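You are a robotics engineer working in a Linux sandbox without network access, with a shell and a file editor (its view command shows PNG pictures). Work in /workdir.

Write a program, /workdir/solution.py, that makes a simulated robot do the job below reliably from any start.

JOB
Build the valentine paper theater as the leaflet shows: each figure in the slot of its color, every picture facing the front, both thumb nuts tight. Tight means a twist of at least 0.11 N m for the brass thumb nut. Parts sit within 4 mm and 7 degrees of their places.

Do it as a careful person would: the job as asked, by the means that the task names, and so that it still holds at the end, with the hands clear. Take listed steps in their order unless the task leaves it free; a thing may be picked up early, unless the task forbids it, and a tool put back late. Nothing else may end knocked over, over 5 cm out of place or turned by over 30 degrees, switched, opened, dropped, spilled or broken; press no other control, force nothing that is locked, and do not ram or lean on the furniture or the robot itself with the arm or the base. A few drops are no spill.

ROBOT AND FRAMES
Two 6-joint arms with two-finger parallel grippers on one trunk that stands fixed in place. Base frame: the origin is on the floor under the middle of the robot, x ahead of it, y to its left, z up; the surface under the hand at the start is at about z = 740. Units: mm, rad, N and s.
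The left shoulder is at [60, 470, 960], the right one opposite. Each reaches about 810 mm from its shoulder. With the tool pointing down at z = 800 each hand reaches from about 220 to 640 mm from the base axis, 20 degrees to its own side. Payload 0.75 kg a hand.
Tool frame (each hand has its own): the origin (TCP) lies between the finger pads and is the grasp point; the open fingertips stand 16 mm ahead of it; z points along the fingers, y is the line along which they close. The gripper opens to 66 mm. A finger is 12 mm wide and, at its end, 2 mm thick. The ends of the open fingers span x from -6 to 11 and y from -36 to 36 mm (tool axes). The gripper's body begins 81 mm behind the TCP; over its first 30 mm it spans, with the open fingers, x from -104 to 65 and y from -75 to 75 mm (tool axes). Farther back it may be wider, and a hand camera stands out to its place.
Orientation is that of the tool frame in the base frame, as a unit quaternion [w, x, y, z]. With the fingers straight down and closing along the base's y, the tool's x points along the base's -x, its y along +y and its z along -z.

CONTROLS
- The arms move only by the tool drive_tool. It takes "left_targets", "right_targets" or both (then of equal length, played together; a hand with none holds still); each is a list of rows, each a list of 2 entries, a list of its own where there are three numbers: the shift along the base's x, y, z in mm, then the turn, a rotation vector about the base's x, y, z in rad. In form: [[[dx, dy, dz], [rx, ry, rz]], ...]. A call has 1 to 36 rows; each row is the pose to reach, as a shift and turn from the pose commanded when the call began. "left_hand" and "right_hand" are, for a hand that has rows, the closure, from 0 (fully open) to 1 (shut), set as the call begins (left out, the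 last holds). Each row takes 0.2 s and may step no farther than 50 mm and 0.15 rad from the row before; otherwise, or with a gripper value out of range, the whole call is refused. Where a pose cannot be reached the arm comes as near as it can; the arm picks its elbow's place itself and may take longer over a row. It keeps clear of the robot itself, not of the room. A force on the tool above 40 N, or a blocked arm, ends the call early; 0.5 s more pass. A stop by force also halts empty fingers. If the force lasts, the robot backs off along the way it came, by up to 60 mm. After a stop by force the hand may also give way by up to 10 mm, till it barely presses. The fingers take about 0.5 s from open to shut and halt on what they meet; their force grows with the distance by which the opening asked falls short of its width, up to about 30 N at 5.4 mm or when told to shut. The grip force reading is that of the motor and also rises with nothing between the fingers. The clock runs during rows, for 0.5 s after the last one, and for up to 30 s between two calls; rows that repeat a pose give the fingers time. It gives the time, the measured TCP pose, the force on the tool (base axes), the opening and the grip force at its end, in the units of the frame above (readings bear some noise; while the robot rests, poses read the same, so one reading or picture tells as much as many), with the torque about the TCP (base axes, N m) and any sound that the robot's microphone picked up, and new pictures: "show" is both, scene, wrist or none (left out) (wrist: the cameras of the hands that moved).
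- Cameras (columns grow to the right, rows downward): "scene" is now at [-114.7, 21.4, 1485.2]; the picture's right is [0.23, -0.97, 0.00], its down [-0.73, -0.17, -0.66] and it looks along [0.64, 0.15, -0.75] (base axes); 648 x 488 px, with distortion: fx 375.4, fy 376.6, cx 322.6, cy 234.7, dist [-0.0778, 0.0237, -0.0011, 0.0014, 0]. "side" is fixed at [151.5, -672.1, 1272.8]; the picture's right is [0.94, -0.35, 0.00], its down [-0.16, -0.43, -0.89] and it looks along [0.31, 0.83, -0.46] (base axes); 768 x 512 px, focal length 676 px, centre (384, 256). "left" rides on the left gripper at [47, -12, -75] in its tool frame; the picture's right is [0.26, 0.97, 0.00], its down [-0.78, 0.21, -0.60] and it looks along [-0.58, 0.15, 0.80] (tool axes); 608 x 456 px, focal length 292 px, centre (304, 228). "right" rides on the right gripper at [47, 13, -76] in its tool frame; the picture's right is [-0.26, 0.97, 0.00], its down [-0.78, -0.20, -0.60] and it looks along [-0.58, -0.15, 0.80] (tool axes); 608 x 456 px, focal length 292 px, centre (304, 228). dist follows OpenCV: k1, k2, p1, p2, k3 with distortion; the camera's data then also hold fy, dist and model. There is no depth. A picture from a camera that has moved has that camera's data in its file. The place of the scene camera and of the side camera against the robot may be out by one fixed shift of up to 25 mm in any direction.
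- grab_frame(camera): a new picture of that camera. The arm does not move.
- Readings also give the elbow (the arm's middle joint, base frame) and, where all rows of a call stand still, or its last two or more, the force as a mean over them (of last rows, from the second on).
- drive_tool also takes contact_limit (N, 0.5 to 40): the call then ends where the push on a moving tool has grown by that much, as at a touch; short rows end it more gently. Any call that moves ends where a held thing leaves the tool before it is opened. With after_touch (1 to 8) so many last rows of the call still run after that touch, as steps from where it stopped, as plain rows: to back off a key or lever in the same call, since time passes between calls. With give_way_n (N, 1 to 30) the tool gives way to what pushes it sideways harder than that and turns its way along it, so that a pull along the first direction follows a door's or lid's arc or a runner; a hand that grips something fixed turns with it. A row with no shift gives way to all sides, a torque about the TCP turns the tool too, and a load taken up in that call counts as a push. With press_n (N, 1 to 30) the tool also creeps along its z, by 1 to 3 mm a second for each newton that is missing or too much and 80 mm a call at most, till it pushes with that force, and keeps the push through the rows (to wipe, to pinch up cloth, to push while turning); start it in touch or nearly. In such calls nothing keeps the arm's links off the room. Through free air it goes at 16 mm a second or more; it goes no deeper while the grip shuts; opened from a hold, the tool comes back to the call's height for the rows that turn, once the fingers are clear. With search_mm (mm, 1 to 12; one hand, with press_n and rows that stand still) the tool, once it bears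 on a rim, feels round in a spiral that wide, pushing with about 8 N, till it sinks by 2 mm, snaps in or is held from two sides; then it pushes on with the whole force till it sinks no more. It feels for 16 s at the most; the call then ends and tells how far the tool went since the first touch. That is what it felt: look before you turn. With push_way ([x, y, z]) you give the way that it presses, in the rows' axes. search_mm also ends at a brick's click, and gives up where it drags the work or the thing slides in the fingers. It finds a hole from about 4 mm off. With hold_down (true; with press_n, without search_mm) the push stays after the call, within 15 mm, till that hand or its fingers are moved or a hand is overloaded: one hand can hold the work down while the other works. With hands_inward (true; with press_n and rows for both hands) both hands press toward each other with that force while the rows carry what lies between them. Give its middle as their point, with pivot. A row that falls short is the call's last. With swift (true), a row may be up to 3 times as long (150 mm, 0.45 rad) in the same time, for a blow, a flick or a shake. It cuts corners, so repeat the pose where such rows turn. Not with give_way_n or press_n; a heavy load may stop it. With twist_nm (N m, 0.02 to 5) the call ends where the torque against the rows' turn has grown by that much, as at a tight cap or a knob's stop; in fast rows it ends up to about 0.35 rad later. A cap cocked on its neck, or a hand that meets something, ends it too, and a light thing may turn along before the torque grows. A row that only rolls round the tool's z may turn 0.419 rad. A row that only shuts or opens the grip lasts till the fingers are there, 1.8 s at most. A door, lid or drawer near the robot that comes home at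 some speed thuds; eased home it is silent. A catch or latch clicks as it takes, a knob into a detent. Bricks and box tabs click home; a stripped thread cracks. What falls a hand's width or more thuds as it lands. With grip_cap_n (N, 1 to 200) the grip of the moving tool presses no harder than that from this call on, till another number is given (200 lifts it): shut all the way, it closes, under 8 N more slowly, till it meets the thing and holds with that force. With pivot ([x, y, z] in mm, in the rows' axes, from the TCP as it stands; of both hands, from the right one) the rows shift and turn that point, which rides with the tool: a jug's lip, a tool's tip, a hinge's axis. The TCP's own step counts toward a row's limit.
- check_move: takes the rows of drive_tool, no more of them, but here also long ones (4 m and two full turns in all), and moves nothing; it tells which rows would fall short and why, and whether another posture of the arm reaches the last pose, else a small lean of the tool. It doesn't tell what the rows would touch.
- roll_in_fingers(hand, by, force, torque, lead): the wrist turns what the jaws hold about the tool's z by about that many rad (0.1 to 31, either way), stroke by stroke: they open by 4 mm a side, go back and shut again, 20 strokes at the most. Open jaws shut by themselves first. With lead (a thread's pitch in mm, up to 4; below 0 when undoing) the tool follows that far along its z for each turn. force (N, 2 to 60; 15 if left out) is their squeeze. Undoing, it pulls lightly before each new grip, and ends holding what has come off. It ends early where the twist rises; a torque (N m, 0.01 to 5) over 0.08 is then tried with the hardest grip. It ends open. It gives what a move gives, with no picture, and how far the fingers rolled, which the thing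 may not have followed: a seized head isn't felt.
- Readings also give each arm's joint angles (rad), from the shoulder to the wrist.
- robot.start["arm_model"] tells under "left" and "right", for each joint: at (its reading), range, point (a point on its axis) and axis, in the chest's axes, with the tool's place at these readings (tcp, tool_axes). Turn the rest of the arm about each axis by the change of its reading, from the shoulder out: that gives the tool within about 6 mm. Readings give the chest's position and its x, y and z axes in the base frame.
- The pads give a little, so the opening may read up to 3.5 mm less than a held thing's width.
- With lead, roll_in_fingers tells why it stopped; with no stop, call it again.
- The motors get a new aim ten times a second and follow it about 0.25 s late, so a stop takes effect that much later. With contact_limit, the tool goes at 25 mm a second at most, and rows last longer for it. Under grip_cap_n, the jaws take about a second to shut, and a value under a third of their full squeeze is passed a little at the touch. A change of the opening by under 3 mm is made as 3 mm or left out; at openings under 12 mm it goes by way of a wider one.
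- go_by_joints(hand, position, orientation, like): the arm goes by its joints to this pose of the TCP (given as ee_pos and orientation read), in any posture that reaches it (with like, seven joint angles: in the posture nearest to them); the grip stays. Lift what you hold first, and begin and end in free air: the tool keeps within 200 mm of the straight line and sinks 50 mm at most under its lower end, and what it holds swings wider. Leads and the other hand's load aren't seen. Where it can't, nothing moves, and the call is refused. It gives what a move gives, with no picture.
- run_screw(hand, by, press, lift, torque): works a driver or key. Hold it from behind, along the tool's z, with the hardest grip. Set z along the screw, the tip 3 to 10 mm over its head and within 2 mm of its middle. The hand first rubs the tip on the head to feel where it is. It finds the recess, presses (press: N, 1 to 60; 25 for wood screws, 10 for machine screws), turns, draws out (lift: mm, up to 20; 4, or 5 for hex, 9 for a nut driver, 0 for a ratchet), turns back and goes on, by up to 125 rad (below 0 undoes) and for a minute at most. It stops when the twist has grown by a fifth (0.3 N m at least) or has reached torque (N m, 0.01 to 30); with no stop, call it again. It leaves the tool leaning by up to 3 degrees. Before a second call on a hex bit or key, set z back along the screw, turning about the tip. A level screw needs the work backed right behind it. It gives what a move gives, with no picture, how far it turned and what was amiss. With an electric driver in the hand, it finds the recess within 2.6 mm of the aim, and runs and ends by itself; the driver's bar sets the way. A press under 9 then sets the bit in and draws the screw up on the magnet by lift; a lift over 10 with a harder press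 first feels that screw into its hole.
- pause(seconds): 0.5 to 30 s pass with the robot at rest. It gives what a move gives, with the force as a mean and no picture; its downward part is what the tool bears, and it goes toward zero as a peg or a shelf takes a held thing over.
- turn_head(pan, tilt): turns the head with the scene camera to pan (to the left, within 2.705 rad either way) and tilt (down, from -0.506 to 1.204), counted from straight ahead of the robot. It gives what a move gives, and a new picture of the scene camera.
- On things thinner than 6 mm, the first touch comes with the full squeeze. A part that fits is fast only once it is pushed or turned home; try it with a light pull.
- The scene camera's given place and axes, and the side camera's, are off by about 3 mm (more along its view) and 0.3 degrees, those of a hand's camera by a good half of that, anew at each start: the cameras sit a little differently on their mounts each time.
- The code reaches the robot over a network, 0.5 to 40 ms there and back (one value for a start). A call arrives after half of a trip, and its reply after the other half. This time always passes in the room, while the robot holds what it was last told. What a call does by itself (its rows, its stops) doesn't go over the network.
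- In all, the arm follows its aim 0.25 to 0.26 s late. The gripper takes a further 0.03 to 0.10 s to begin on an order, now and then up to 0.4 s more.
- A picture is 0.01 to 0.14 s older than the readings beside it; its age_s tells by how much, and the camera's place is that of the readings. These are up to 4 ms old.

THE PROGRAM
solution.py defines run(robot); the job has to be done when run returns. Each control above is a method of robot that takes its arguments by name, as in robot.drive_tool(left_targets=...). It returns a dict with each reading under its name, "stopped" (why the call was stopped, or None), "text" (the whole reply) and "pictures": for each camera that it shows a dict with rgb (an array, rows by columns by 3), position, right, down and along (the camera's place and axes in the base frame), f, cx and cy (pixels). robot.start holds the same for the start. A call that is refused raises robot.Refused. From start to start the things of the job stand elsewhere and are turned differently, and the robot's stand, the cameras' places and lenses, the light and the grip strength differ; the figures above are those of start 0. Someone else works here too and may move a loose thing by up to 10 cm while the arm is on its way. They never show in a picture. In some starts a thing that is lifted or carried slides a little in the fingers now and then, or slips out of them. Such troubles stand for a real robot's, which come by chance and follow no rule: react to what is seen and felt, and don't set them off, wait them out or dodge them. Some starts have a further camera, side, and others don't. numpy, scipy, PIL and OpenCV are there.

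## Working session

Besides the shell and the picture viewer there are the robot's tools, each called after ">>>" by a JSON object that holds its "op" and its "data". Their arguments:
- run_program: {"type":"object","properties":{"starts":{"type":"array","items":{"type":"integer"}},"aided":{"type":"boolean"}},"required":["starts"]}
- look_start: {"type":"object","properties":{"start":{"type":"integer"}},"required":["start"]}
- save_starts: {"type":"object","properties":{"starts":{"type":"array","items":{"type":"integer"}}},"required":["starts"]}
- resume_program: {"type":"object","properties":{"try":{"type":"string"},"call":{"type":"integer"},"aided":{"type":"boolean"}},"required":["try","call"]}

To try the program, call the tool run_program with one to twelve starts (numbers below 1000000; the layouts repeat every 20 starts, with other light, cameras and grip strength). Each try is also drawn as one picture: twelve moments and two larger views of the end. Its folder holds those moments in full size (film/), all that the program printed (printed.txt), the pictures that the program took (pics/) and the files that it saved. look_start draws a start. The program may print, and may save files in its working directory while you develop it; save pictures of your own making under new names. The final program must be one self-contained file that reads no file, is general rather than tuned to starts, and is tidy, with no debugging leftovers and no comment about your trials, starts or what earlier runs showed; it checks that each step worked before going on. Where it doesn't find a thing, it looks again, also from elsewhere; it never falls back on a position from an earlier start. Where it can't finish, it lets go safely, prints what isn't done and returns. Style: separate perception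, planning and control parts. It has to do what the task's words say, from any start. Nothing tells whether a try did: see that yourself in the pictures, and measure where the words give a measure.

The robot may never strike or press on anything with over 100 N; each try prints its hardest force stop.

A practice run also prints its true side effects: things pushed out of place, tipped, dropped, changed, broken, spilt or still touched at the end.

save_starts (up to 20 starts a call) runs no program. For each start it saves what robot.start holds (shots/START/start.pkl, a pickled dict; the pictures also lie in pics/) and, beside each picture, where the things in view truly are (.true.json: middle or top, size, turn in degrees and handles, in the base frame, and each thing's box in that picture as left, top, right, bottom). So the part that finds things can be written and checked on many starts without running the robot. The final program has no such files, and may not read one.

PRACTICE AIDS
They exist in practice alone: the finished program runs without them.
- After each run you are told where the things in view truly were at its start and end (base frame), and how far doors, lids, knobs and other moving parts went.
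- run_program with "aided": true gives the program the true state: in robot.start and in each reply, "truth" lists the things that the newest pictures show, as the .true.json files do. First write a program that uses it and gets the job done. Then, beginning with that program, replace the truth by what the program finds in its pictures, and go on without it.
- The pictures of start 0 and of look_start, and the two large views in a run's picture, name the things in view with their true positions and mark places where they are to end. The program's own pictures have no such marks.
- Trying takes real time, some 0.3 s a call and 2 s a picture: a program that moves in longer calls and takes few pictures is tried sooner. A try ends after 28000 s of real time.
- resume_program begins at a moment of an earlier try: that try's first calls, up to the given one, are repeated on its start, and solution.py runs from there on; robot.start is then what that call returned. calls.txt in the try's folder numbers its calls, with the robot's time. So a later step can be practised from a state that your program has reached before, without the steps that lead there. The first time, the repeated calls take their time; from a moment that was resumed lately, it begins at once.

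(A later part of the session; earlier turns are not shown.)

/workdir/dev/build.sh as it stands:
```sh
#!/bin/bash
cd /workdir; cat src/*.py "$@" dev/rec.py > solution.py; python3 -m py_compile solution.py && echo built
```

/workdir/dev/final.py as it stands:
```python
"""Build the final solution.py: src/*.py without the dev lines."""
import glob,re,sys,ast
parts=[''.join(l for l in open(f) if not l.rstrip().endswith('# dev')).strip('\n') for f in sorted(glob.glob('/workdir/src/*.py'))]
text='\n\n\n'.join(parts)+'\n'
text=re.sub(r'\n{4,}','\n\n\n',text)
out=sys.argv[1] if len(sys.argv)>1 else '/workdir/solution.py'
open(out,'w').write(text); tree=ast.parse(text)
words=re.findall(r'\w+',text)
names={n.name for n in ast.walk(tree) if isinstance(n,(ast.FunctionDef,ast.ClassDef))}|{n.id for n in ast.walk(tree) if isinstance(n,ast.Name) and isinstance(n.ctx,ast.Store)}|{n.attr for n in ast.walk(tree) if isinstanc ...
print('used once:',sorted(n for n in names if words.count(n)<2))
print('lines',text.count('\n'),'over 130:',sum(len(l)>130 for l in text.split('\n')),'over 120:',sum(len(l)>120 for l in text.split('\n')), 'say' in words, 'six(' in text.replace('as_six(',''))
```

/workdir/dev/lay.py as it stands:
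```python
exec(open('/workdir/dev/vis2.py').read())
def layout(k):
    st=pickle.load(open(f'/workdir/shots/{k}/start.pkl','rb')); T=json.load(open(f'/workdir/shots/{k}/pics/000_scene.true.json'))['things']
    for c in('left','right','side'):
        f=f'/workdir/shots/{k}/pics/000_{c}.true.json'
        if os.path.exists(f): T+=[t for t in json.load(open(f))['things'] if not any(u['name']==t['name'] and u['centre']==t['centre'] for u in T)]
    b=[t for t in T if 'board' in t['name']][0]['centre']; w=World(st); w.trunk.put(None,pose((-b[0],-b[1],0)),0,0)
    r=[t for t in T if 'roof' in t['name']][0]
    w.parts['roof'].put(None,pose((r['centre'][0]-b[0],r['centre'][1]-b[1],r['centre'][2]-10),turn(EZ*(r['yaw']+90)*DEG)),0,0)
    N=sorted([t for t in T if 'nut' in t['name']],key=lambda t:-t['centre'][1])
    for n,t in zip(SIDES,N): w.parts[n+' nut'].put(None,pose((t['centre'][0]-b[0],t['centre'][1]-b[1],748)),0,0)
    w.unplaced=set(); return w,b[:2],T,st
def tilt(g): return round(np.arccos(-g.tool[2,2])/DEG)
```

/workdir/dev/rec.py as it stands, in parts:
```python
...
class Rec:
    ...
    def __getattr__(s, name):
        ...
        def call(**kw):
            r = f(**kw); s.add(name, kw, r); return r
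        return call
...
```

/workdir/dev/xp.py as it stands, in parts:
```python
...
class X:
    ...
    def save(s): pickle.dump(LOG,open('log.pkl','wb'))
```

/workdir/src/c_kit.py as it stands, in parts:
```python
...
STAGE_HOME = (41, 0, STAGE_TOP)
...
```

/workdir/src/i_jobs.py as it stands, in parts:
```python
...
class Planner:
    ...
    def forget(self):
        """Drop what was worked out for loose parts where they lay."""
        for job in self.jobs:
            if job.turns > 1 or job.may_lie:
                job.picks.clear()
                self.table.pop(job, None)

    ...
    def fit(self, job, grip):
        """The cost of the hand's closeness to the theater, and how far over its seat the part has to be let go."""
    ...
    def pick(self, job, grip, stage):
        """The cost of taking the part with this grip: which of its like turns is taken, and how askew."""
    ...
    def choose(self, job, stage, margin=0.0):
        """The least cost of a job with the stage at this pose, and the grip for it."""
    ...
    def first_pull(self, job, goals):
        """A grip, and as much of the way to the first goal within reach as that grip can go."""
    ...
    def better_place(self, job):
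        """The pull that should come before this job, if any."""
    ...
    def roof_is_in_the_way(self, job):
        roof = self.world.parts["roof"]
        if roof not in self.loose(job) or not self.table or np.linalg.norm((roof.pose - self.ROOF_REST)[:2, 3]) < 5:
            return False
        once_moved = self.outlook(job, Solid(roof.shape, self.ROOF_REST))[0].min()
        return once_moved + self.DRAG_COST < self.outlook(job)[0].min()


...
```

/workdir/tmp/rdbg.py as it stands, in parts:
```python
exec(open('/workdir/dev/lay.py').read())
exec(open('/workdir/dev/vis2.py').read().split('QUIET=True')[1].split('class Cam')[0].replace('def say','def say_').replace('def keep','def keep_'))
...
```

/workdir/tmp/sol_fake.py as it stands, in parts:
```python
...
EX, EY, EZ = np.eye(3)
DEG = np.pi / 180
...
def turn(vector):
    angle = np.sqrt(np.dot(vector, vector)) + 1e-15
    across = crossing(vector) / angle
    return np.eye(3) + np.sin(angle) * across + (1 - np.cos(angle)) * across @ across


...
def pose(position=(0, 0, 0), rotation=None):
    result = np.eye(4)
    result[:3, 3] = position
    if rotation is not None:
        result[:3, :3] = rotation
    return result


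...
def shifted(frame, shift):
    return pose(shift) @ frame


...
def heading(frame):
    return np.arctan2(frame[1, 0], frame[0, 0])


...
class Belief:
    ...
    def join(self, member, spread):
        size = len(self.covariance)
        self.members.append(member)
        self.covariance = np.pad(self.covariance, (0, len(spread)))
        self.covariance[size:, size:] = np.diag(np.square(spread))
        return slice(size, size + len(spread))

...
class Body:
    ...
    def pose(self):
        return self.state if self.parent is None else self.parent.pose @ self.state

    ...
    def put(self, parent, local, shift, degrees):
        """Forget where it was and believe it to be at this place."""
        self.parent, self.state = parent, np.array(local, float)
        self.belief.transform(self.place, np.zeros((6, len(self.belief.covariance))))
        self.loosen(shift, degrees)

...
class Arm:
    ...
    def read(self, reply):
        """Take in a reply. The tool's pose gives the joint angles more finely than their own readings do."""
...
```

```bash
cd /workdir; export OMP_NUM_THREADS=1 OPENBLAS_NUM_THREADS=1; python3 - <<'E'
import glob,re,numpy as np
O=[]
for f in sorted(glob.glob('runs/02[3-9]*/out.txt')):
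    c=[np.array(l.split('[')[1].split(']')[0].split(),float) for l in open(f) if ' calibrate ' in l]
    if len(c)>=6: O+= [c[2],c[5]]
O=np.array(O); print(len(O),O.mean(0).round(),O.std(0).round(),np.abs(O).max(0)); np.save('tmp/offsets.npy',O)
E
cat > dev/plans.py <<'E'
exec(open('/workdir/dev/lay.py').read())
if os.environ.get('SRC'): exec(''.join(open(f).read() for f in sorted(glob.glob(os.environ['SRC']+'/*.py'))))
O=np.load('/workdir/tmp/offsets.npy')
for k in eval(sys.argv[1]):
    w,b,T,st=layout(k%20); rng=np.random.default_rng(k)
    w.trunk.put(None,shifted(w.trunk.pose,(-float(os.environ.get("DX",0)),0,0)),0,0)
    if k>=20:
        for a in w.arms.values(): a.state[3:9]=O[rng.integers(len(O))]*1e-3*float(os.environ.get('SC',1)); a.state[:3]=rng.normal(size=3)*2
    P=Planner(w); t=time.time(); out=[]; jit=lambda: pose(np.r_[rng.normal(size=2)*2.5,0],turn(EZ*rng.normal()*DEG))
    for i,j in enumerate(P.jobs):
        for n in range(8):
            p=P.better_place(j)
            if P.roof_is_in_the_way(j):
                w.parts['roof'].put(None,P.ROOF_REST,0,0); out.append('PARK'); P.forget(); continue
            if not p: break
            g,W=p; S=W[-1]@jit(); w.stage.put(None,S,0,0); out.append(f'[{g.arm.name[0]}{np.sign(g.tool[1,3]):+.0f} {tilt(g)}{"~"*(len(W)-1)}:{S[0,3]:.0f},{S[1,3]:.0f},{heading(S)/DEG:.0f}]')
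        c,g=P.choose(j,w.stage.pose); out.append(f'{c:.1f}/{tilt(g)}'+(f'd{P.fit(j,g)[1]}' if P.fit(j,g)[1] else '')+(f's{P.pick(j,g,w.stage.pose)[1][1]}' if P.pick(j,g,w.stage.pose)[1][1] else '')+(f'w{g.sweep/DEG:.0f}' if g.sweep else '') if g else 'FAIL:'+j.part.name)
        j.part.put(w.stage,j.seat,0,0)
    out.append('home' if P.first_pull(None,[pose(STAGE_HOME)]) else 'NOHOME')
    print(k,b,round(time.time()-t),'s',*out,flush=True)
E
(timeout 560 python3 dev/plans.py "[26,35,37,46,55,57,66,75,77,86]" > tmp/pl_a.txt 2>&1 &); timeout 560 python3 dev/plans.py "[95,97,106,115,117,126,135,137,146,155]" > tmp/pl_b.txt 2>&1; cat tmp/pl_a.txt tmp/pl_b.txt
```

```text
140 [-3.  1. -0. 11. -0. -8.] [13.  3.  4. 43. 25. 34.] [ 32.4   13.71  10.83 106.76  61.36  84.86]
26 [560.0, -27.0] 102 s PARK [r-1 30~:-6,-36,1] 0.8/30 [r-1 30:7,-24,11] [r+1 40~:-3,-27,40] 2.0/46 [r+1 40~:7,-30,8] [r-1 30:-5,-42,0] 1.0/42 [r-1 30~~~:-8,40,21] 1.3/38 0.7/45 0.2/35 [r-1 50~~~~~:-6,-55,-32] 2.8/38s-12 [r-1 40~~~~~~~:-0,55,32] 1.1/46d10 [r-1 40~~~~~:-6,-29,-10] 1.1/42d10 [r-1 40~~~~:-8,51,32] 4.3/42d10s14 1.3/40 2.8/24w36 [r-1 40~~~~:-3,-31,0] 2.3/16w36 [r-1 50~~~~:-3,50,19] 1.6/50 0.3/42 home
35 [560.0, -27.0] 103 s PARK [r-1 30~:-5,-38,0] 0.7/30 [r-1 30:6,-44,12] [r+1 40~~~:-6,-12,49] 1.0/38 [r+1 40~~~:5,-25,11] [r-1 20~:-8,-27,-11] 0.7/38 [r-1 20~~:-7,23,10] 1.6/42 0.5/35 0.2/35 [r-1 50~~~~:-6,-45,-31] 2.9/42d5s-10 [r-1 40~~~~~~:-8,55,30] 1.0/42d10 [l+1 50~~~~:-5,-24,-8] 1.2/46d10 [r-1 40~~~~:-9,54,29] 3.7/42d10s12 1.5/40 2.1/16w36 [l+1 50~~~~:-0,-36,1] 2.4/16w36 [r-1 50~~~~:-7,55,21] 1.6/50 0.1/38 home
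37 [560.0, 23.0] 101 s PARK [r-1 30~:3,-11,-9] [l+1 30~:-8,-35,-19] 1.4/38 [l+1 20~~~:-4,10,9] 1.2/38 [r-1 30~~:-6,-24,-9] 1.7/46 [r-1 30~~:-7,25,10] 0.7/42 0.2/35 [l+1 50~~~:-5,-37,-20] 0.4/35 4.4/46d5s-10 [r-1 50~~~~~:-4,48,20] 0.9/42d10 [r-1 50~~~~~:-6,-34,-20] 1.3/46d10 [r-1 50~~~:-5,39,-1] 3.7/42d10s12 0.8/40 2.3/16w36 [r-1 50~~:-6,-39,1] 3.1/24w36 [r-1 50~~:-4,23,10] 1.6/50 0.3/42 home
46 [560.0, -27.0] 113 s PARK [r-1 30~:-6,-39,1] 0.8/30 [r-1 30:8,-40,9] [r+1 40~~~:-7,-15,52] 0.9/38 [r+1 30~~:8,-29,20] [r+1 48:9,-25,9] [r-1 20~:-5,-25,-9] 1.0/42 [r-1 30~~:-10,24,11] 1.4/46 0.4/35 0.2/35 [r-1 50~~~~:1,-52,-31] 3.3/38s-12 [r-1 50~~~~~~:-2,52,20] 1.5/46d10 [r-1 50~~~~:-6,-25,-8] 1.3/46d10 [r-1 50~~~:-8,40,20] 3.6/42d10s12 1.6/40 2.6/16w36 [l+1 50~~~:-3,-37,-0] 2.4/16w36 [r-1 50~~~~:-4,55,19] 1.6/50 0.2/38 home
55 [560.0, -27.0] 122 s PARK [r-1 30~:-8,-37,2] 0.8/30 [r-1 30:7,-35,10] [r+1 40~~:-1,-26,34] 2.2/46 [r+1 40~:10,-25,9] [r-1 20~:-2,-25,-10] 0.9/42 [r-1 30~~~:-7,39,18] 1.3/38 0.6/35 [l+1 50~~~~~:-6,-48,-30] 0.2/35 3.2/38s-12 [r-1 40~~~~~~:-3,54,32] 1.1/46d10 [r-1 40~~~~:-7,-22,-9] 1.2/46d10 [r-1 40~~~~:-4,57,30] 4.3/42d10s14 1.6/50 2.3/16w36 [l+1 50~~~~:-5,-34,1] 2.4/16w36 [r-1 50~~~~:-1,50,22] 1.6/50 0.2/42 home
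95 [560.0, -27.0] 111 s PARK [r-1 30~:-4,-38,-1] 0.7/30 [r-1 30~:-5,-39,17] [r+1 30~~:-4,-10,50] 1.1/38 [r+1 40~~:10,-27,20] [r+1 40:5,-24,10] [r-1 20~:-4,-26,-12] 0.8/42 [r-1 30~~:-8,25,10] 1.7/46 0.6/35 0.2/35 [r-1 50~~~~:-7,-53,-31] 2.9/38s-12 [r-1 40~~~~~~:-6,51,31] 1.1/46d10 [l+1 50~~~~:-7,-24,-11] 1.1/42d10 [r-1 40~~~~:-4,50,31] 3.9/46d10s12 1.4/40 2.3/16w36 [r-1 40~~~~:-5,-33,-2] 2.2/16w36 [r-1 50~~~~:-1,53,18] 1.6/50 0.3/42 home
97 [560.0, 23.0] 96 s PARK [r-1 40~:4,-10,-11] [l+1 40~:-3,-41,-21] 1.5/38 [l+1 20~~~:-9,13,11] 0.9/38 [r-1 30~~:-5,-26,-10] 1.7/46 [r-1 30~~:-5,12,11] 0.9/42 0.2/35 0.7/45 [r-1 50~~~~:-1,-52,-32] 4.1/46d10s-12 [l+1 40~~~~~~:-6,50,21] 0.9/38d5 [r-1 50~~~~~:-10,-40,-20] 1.2/46d10 [r-1 50~~~:-9,42,1] 3.3/46d10s10 0.8/30 2.0/16w36 [r-1 50~~:-7,-40,-0] 3.2/24w36 [r-1 50~~:-6,23,12] 1.6/50 0.2/42 home
106 [560.0, -27.0] 102 s PARK [r-1 30~:-6,-39,-1] 0.7/30 [r-1 30:3,-41,11] [r+1 40~~~:-6,-11,50] 1.0/38 [r+1 40~~:8,-26,9] [r-1 20~:-5,-27,-9] 0.8/42 [r-1 30~~:-6,26,11] 1.6/42 0.5/35 0.2/35 [r-1 50~~~~:-3,-53,-30] 2.9/42d5s-10 [r-1 50~~~~~~:-6,54,29] 1.1/42d10 [r-1 50~~~~:-6,-18,-10] 1.1/46d10 [r-1 50~~~~:-3,47,20] 3.7/42d10s12 1.7/50 2.7/16w36 [r-1 50~~~~:-5,-41,-0] 2.1/16w36 [r-1 50~~~~:-6,53,21] 1.6/50 0.2/38 home
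115 [560.0, -27.0] 106 s PARK [r-1 30~:-6,-41,-1] 0.7/30 [r-1 30:8,-40,7] [r+1 40~~:-4,-34,34] 2.1/46 [r+1 40~:-5,-41,10] 1.9/42 [r-1 30~~:-3,24,10] 1.9/46 0.6/35 0.2/35 [r-1 50~~~~:-4,-51,-30] 3.1/38s-12 [r-1 40~~~~~~:-5,52,29] 1.1/46d10 [l+1 50~~~~:-4,-25,-10] 1.2/46d10 [r-1 40~~~~:-5,53,31] 4.2/42d10s14 1.6/40 2.2/16w36 [l+1 50~~~~:-8,-38,-0] 2.2/16w36 [r-1 50~~~~:-1,55,20] 1.6/50 0.2/42 home
117 [560.0, 23.0] 107 s PARK [r-1 40~:8,-15,-10] [l+1 30~:-7,-36,-20] 1.5/38 [l+1 20~~~:-5,12,11] 1.0/38 [r-1 30~~:-7,-29,-12] 1.5/46 [l+1 20~~:1,-0,10] 1.2/46 0.2/35 0.5/35 [r-1 50~~~:-6,-52,-31] 3.8/46d10s-12 [r-1 50~~~~~~:-7,53,19] 0.8/38d5 [r-1 50~~~~~:-2,-39,-20] 1.3/46d10 [r-1 50~~~:-6,42,0] 3.1/42d10s10 0.8/30 2.0/16w36 [r-1 50~~:-7,-41,2] 3.2/24w36 [r-1 50~~:-6,24,12] 1.6/50 0.1/38 home
```

```bash
cd /workdir; export OMP_NUM_THREADS=1 OPENBLAS_NUM_THREADS=1; dev/build.sh; (timeout 900 python3 dev/fake.py 17 > tmp/fake17.txt 2>&1 &); SC=1.6 timeout 570 python3 dev/plans.py "[57,66,77,86,137,146,155]" > tmp/pl_b.txt 2>&1; cut -c1-900 tmp/pl_b.txt; grep -E "JOB|PULL|TROUBLE" tmp/fake17/out.txt | cut -c1-150; cat tmp/fake17.txt
```

```text
built
57 [560.0, 23.0] 128 s PARK [r-1 30~:6,-12,-9] [l+1 30~:-8,-40,-19] 1.3/38 [l+1 20~~~:-3,11,10] 1.2/38 [r-1 30~~:-2,-27,-9] 1.8/46 [r-1 30~~:-2,25,10] 0.8/42 0.2/35 [l+1 50~~~:-9,-41,-20] 0.4/35 4.6/46d20s-10 [r-1 50~~~~~:-4,54,20] 0.9/42d10 [r-1 50~~~~~:-9,-38,-19] 1.2/46d10 [r-1 50~~~:-4,40,2] 3.4/46d10s10 0.8/40 2.2/16w36 [r-1 50~~:-1,-39,-2] 3.3/24w36 [r-1 50~~:-2,25,11] 1.6/50 0.3/42 home
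66 [560.0, -27.0] 123 s PARK [r-1 30~:-2,-38,0] 1.0/30 [r-1 30:8,-26,11] [r+1 40~~:-8,-19,45] 1.2/38 [r+1 40~~:8,-29,20] [r+1 48:13,-25,10] [r-1 30~:2,-24,-4] 1.5/46 [r-1 30~~:-6,23,9] 1.8/46 0.5/35 0.2/35 [r-1 50~~~~:-8,-56,-28] 3.2/38s-12 [r-1 40~~~~~~:-6,51,32] 1.1/42d10 [l+1 50~~~~:-8,-26,-11] 1.1/46d10 [r-1 50~~~:-3,38,20] 3.9/46d10s12 1.6/50 2.8/16w36 [l+1 50~~~:-7,-37,-1] 2.3/16w36 [r-1 50~~~~:-8,52,18] 1.6/50 0.2/42 home
77 [560.0, 23.0] 106 s PARK [r-1 40~:9,-18,-11] [l+1 40~:-4,-35,-20] 1.5/38 [l+1 20~~~:-2,9,9] 1.7/42 [r-1 30~~:-3,-28,-10] 1.6/46 [r-1 30~~:-2,21,9] 1.1/42 0.2/35 [l+1 50~~~:-7,-43,-21] 0.4/35 4.4/46d5s-10 [r-1 50~~~~:-5,37,20] 1.1/46d10 [r-1 50~~~~:-4,-36,-18] 1.3/46d10 [r-1 50~~~:-6,37,1] 3.8/46d10s12 0.9/40 2.4/16w36 [r-1 50~~:-4,-38,-1] 3.2/24w36 [r-1 50~~~:-4,42,18] 1.6/50 0.1/38 home
86 [560.0, -27.0] 111 s PARK [r-1 30~:-5,-38,-1] 0.8/30 [r-1 30:7,-40,12] [r+1 40~~~:-0,-17,51] 1.3/38 [r+1 40~~:11,-25,12] [r-1 30~:3,-26,-7] 1.2/46 [r-1 30~~:-8,26,10] 1.6/42 0.5/35 0.2/35 [r-1 50~~~~:-6,-54,-31] 3.0/38s-12 [r-1 50~~~~~~:-6,56,31] 1.1/42d10 [l+1 50~~~~:-6,-24,-10] 1.1/46d10 [r-1 50~~~~:-6,54,19] 3.9/46d10s12 1.8/50 2.5/16w36 [r-1 50~~~~:-6,-38,-0] 2.2/16w36 [r-1 50~~~~:0,58,21] 1.6/50 0.2/42 home
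35 PULL right [-22.1 -80.1  12.3   0.  140.    0. ] [ 31.   0. -10.] [ 31. -13. -20.] [  7. -26. -20.]
54 PULL left [-22.1  80.1  12.3   0.  140.    0. ] [ -5. -39. -20.]
72 JOB mail box right 1.36 tilt 38.0 sweep 0.0 drop 0 skew 0
98 PULL left [-16.1  80.1  12.6   0.  160.    0. ] [ -5. -26. -10.] [ -5. -13. -10.] [-5.  0.  0.] [-5. 13. 10.]
120 JOB lamb left 1.19 tilt 38.0 sweep 0.0 drop 0 skew 0
146 PULL right [ -3.1 -80.1  12.8   0.  150.    0. ] [-5.  0.  0.] [ -5. -13. -10.] [ -5. -26. -10.]
166 JOB bear right 1.65 tilt 46.0 sweep 0.0 drop 0 skew 0
194 PULL right [ -3.1 -80.1  12.8   0.  150.    0. ] [ -5. -13.   0.] [-5. 13.  0.] [-5. 26. 10.]
216 JOB puppy left 0.79 tilt 42.0 sweep 0.0 drop 0 skew 0
243 JOB left wall left 0.17 tilt 35.0 sweep 0.0 drop 0 skew 0
271 JOB right wall right 0.65 tilt 45.0 sweep 0.0 drop 0 skew 0
300 PULL right [-44.2 -71.   32.4   0.  130.    0. ] [-5. 13.  0.] [ -5. -13.   0.] [ -5. -26. -10.] [ -5. -39. -20.] [ -5. -52. -30.]
322 JOB blue flat right 4.05 tilt 46.0 sweep 0.0 drop 10 skew -12
355 PULL right [-44.2 -71.   32.4   0.  130.    0. ] [ -5. -39. -20.] [ -5. -26. -10.] [ -5. -13.   0.] [-5.  0. 10.] [-5. 26. 10.] [-5. 39. 20.] [-5.
383 JOB green flat left 0.91 tilt 42.0 sweep 0.0 drop 10 skew 0
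414 PULL right [-44.2 -71.   32.4   0.  130.    0. ] [-5. 39. 20.] [-5. 26. 10.] [-5. 13.  0.] [ -5.   0. -10.] [ -5. -26. -10.] [ -5. -39. -20.]
438 JOB pink flat right 1.23 tilt 46.0 sweep 0.0 drop 10 skew 0
471 PULL right [-44.2 -71.   32.4   0.  130.    0. ] [ -5. -26. -10.] [ -5.   0. -10.] [-5. 13.  0.] [-5. 39.  0.]
493 JOB red flat left 3.72 tilt 42.0 sweep 0.0 drop 10 skew 12
525 JOB roof left 0.79 tilt 40.0 sweep 0.0 drop 0 skew 0
555 JOB left nut left 2.34 tilt 16.0 sweep 36.0 drop 0 skew 0
682 PULL right [-47.2 -71.   52.4   0.  130.    0. ] [-5. 13.  0.] [ -5. -13.   0.] [ -5. -39.   0.]
701 JOB right nut right 3.2 tilt 24.0 sweep 36.0 drop 0 skew 0
826 PULL right [-47.2 -71.   52.4   0.  130.    0. ] [ -5. -13.   0.] [-5. 13.  0.] [-5. 26. 10.]
844 JOB bush right 1.59 tilt 50.0 sweep 0.0 drop 0 skew 0
874 JOB heart left 0.27 tilt 42.0 sweep 0.0 drop 0 skew 0
  FAKE let go roof [-150.3   -0.6  747.2   -0.     0.1  180. ] face up
  FAKE call 69 TOUCH left mail box -1.3
  FAKE call 130 TOUCH right stage -7.1
  FAKE call 330 TOUCH left pink flat -1.1
  FAKE call 461 TOUCH right red flat -1.5
The theater is built.
layout 17 calls 632 time 1459 not seated: [] {'left nut': np.float64(0.37), 'right nut': np.float64(0.37)} stage [ 40.8   0.  764.    0.    0.    0.1] cpu 313
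rss 179
```

```bash
cd /workdir; python3 - <<'E'
s=open('dev/rec.py').read()
s=s.replace("            r = f(**kw); s.add","            if s.time > 3100: raise SystemError('dev time limit')\n            r = f(**kw); s.add")
open('dev/rec.py','w').write(s)
E
cp -r src bak/src_030; rm -rf bak/src_030pre; dev/build.sh; python3 dev/final.py tmp/final.py; df -h /workdir | tail -1; du -sh runs
```

```text
built
used once: []
lines 2504 over 130: 0 over 120: 0 False False
/dev/vda        252G   12G   71G  14% /
9.1G	runs
```

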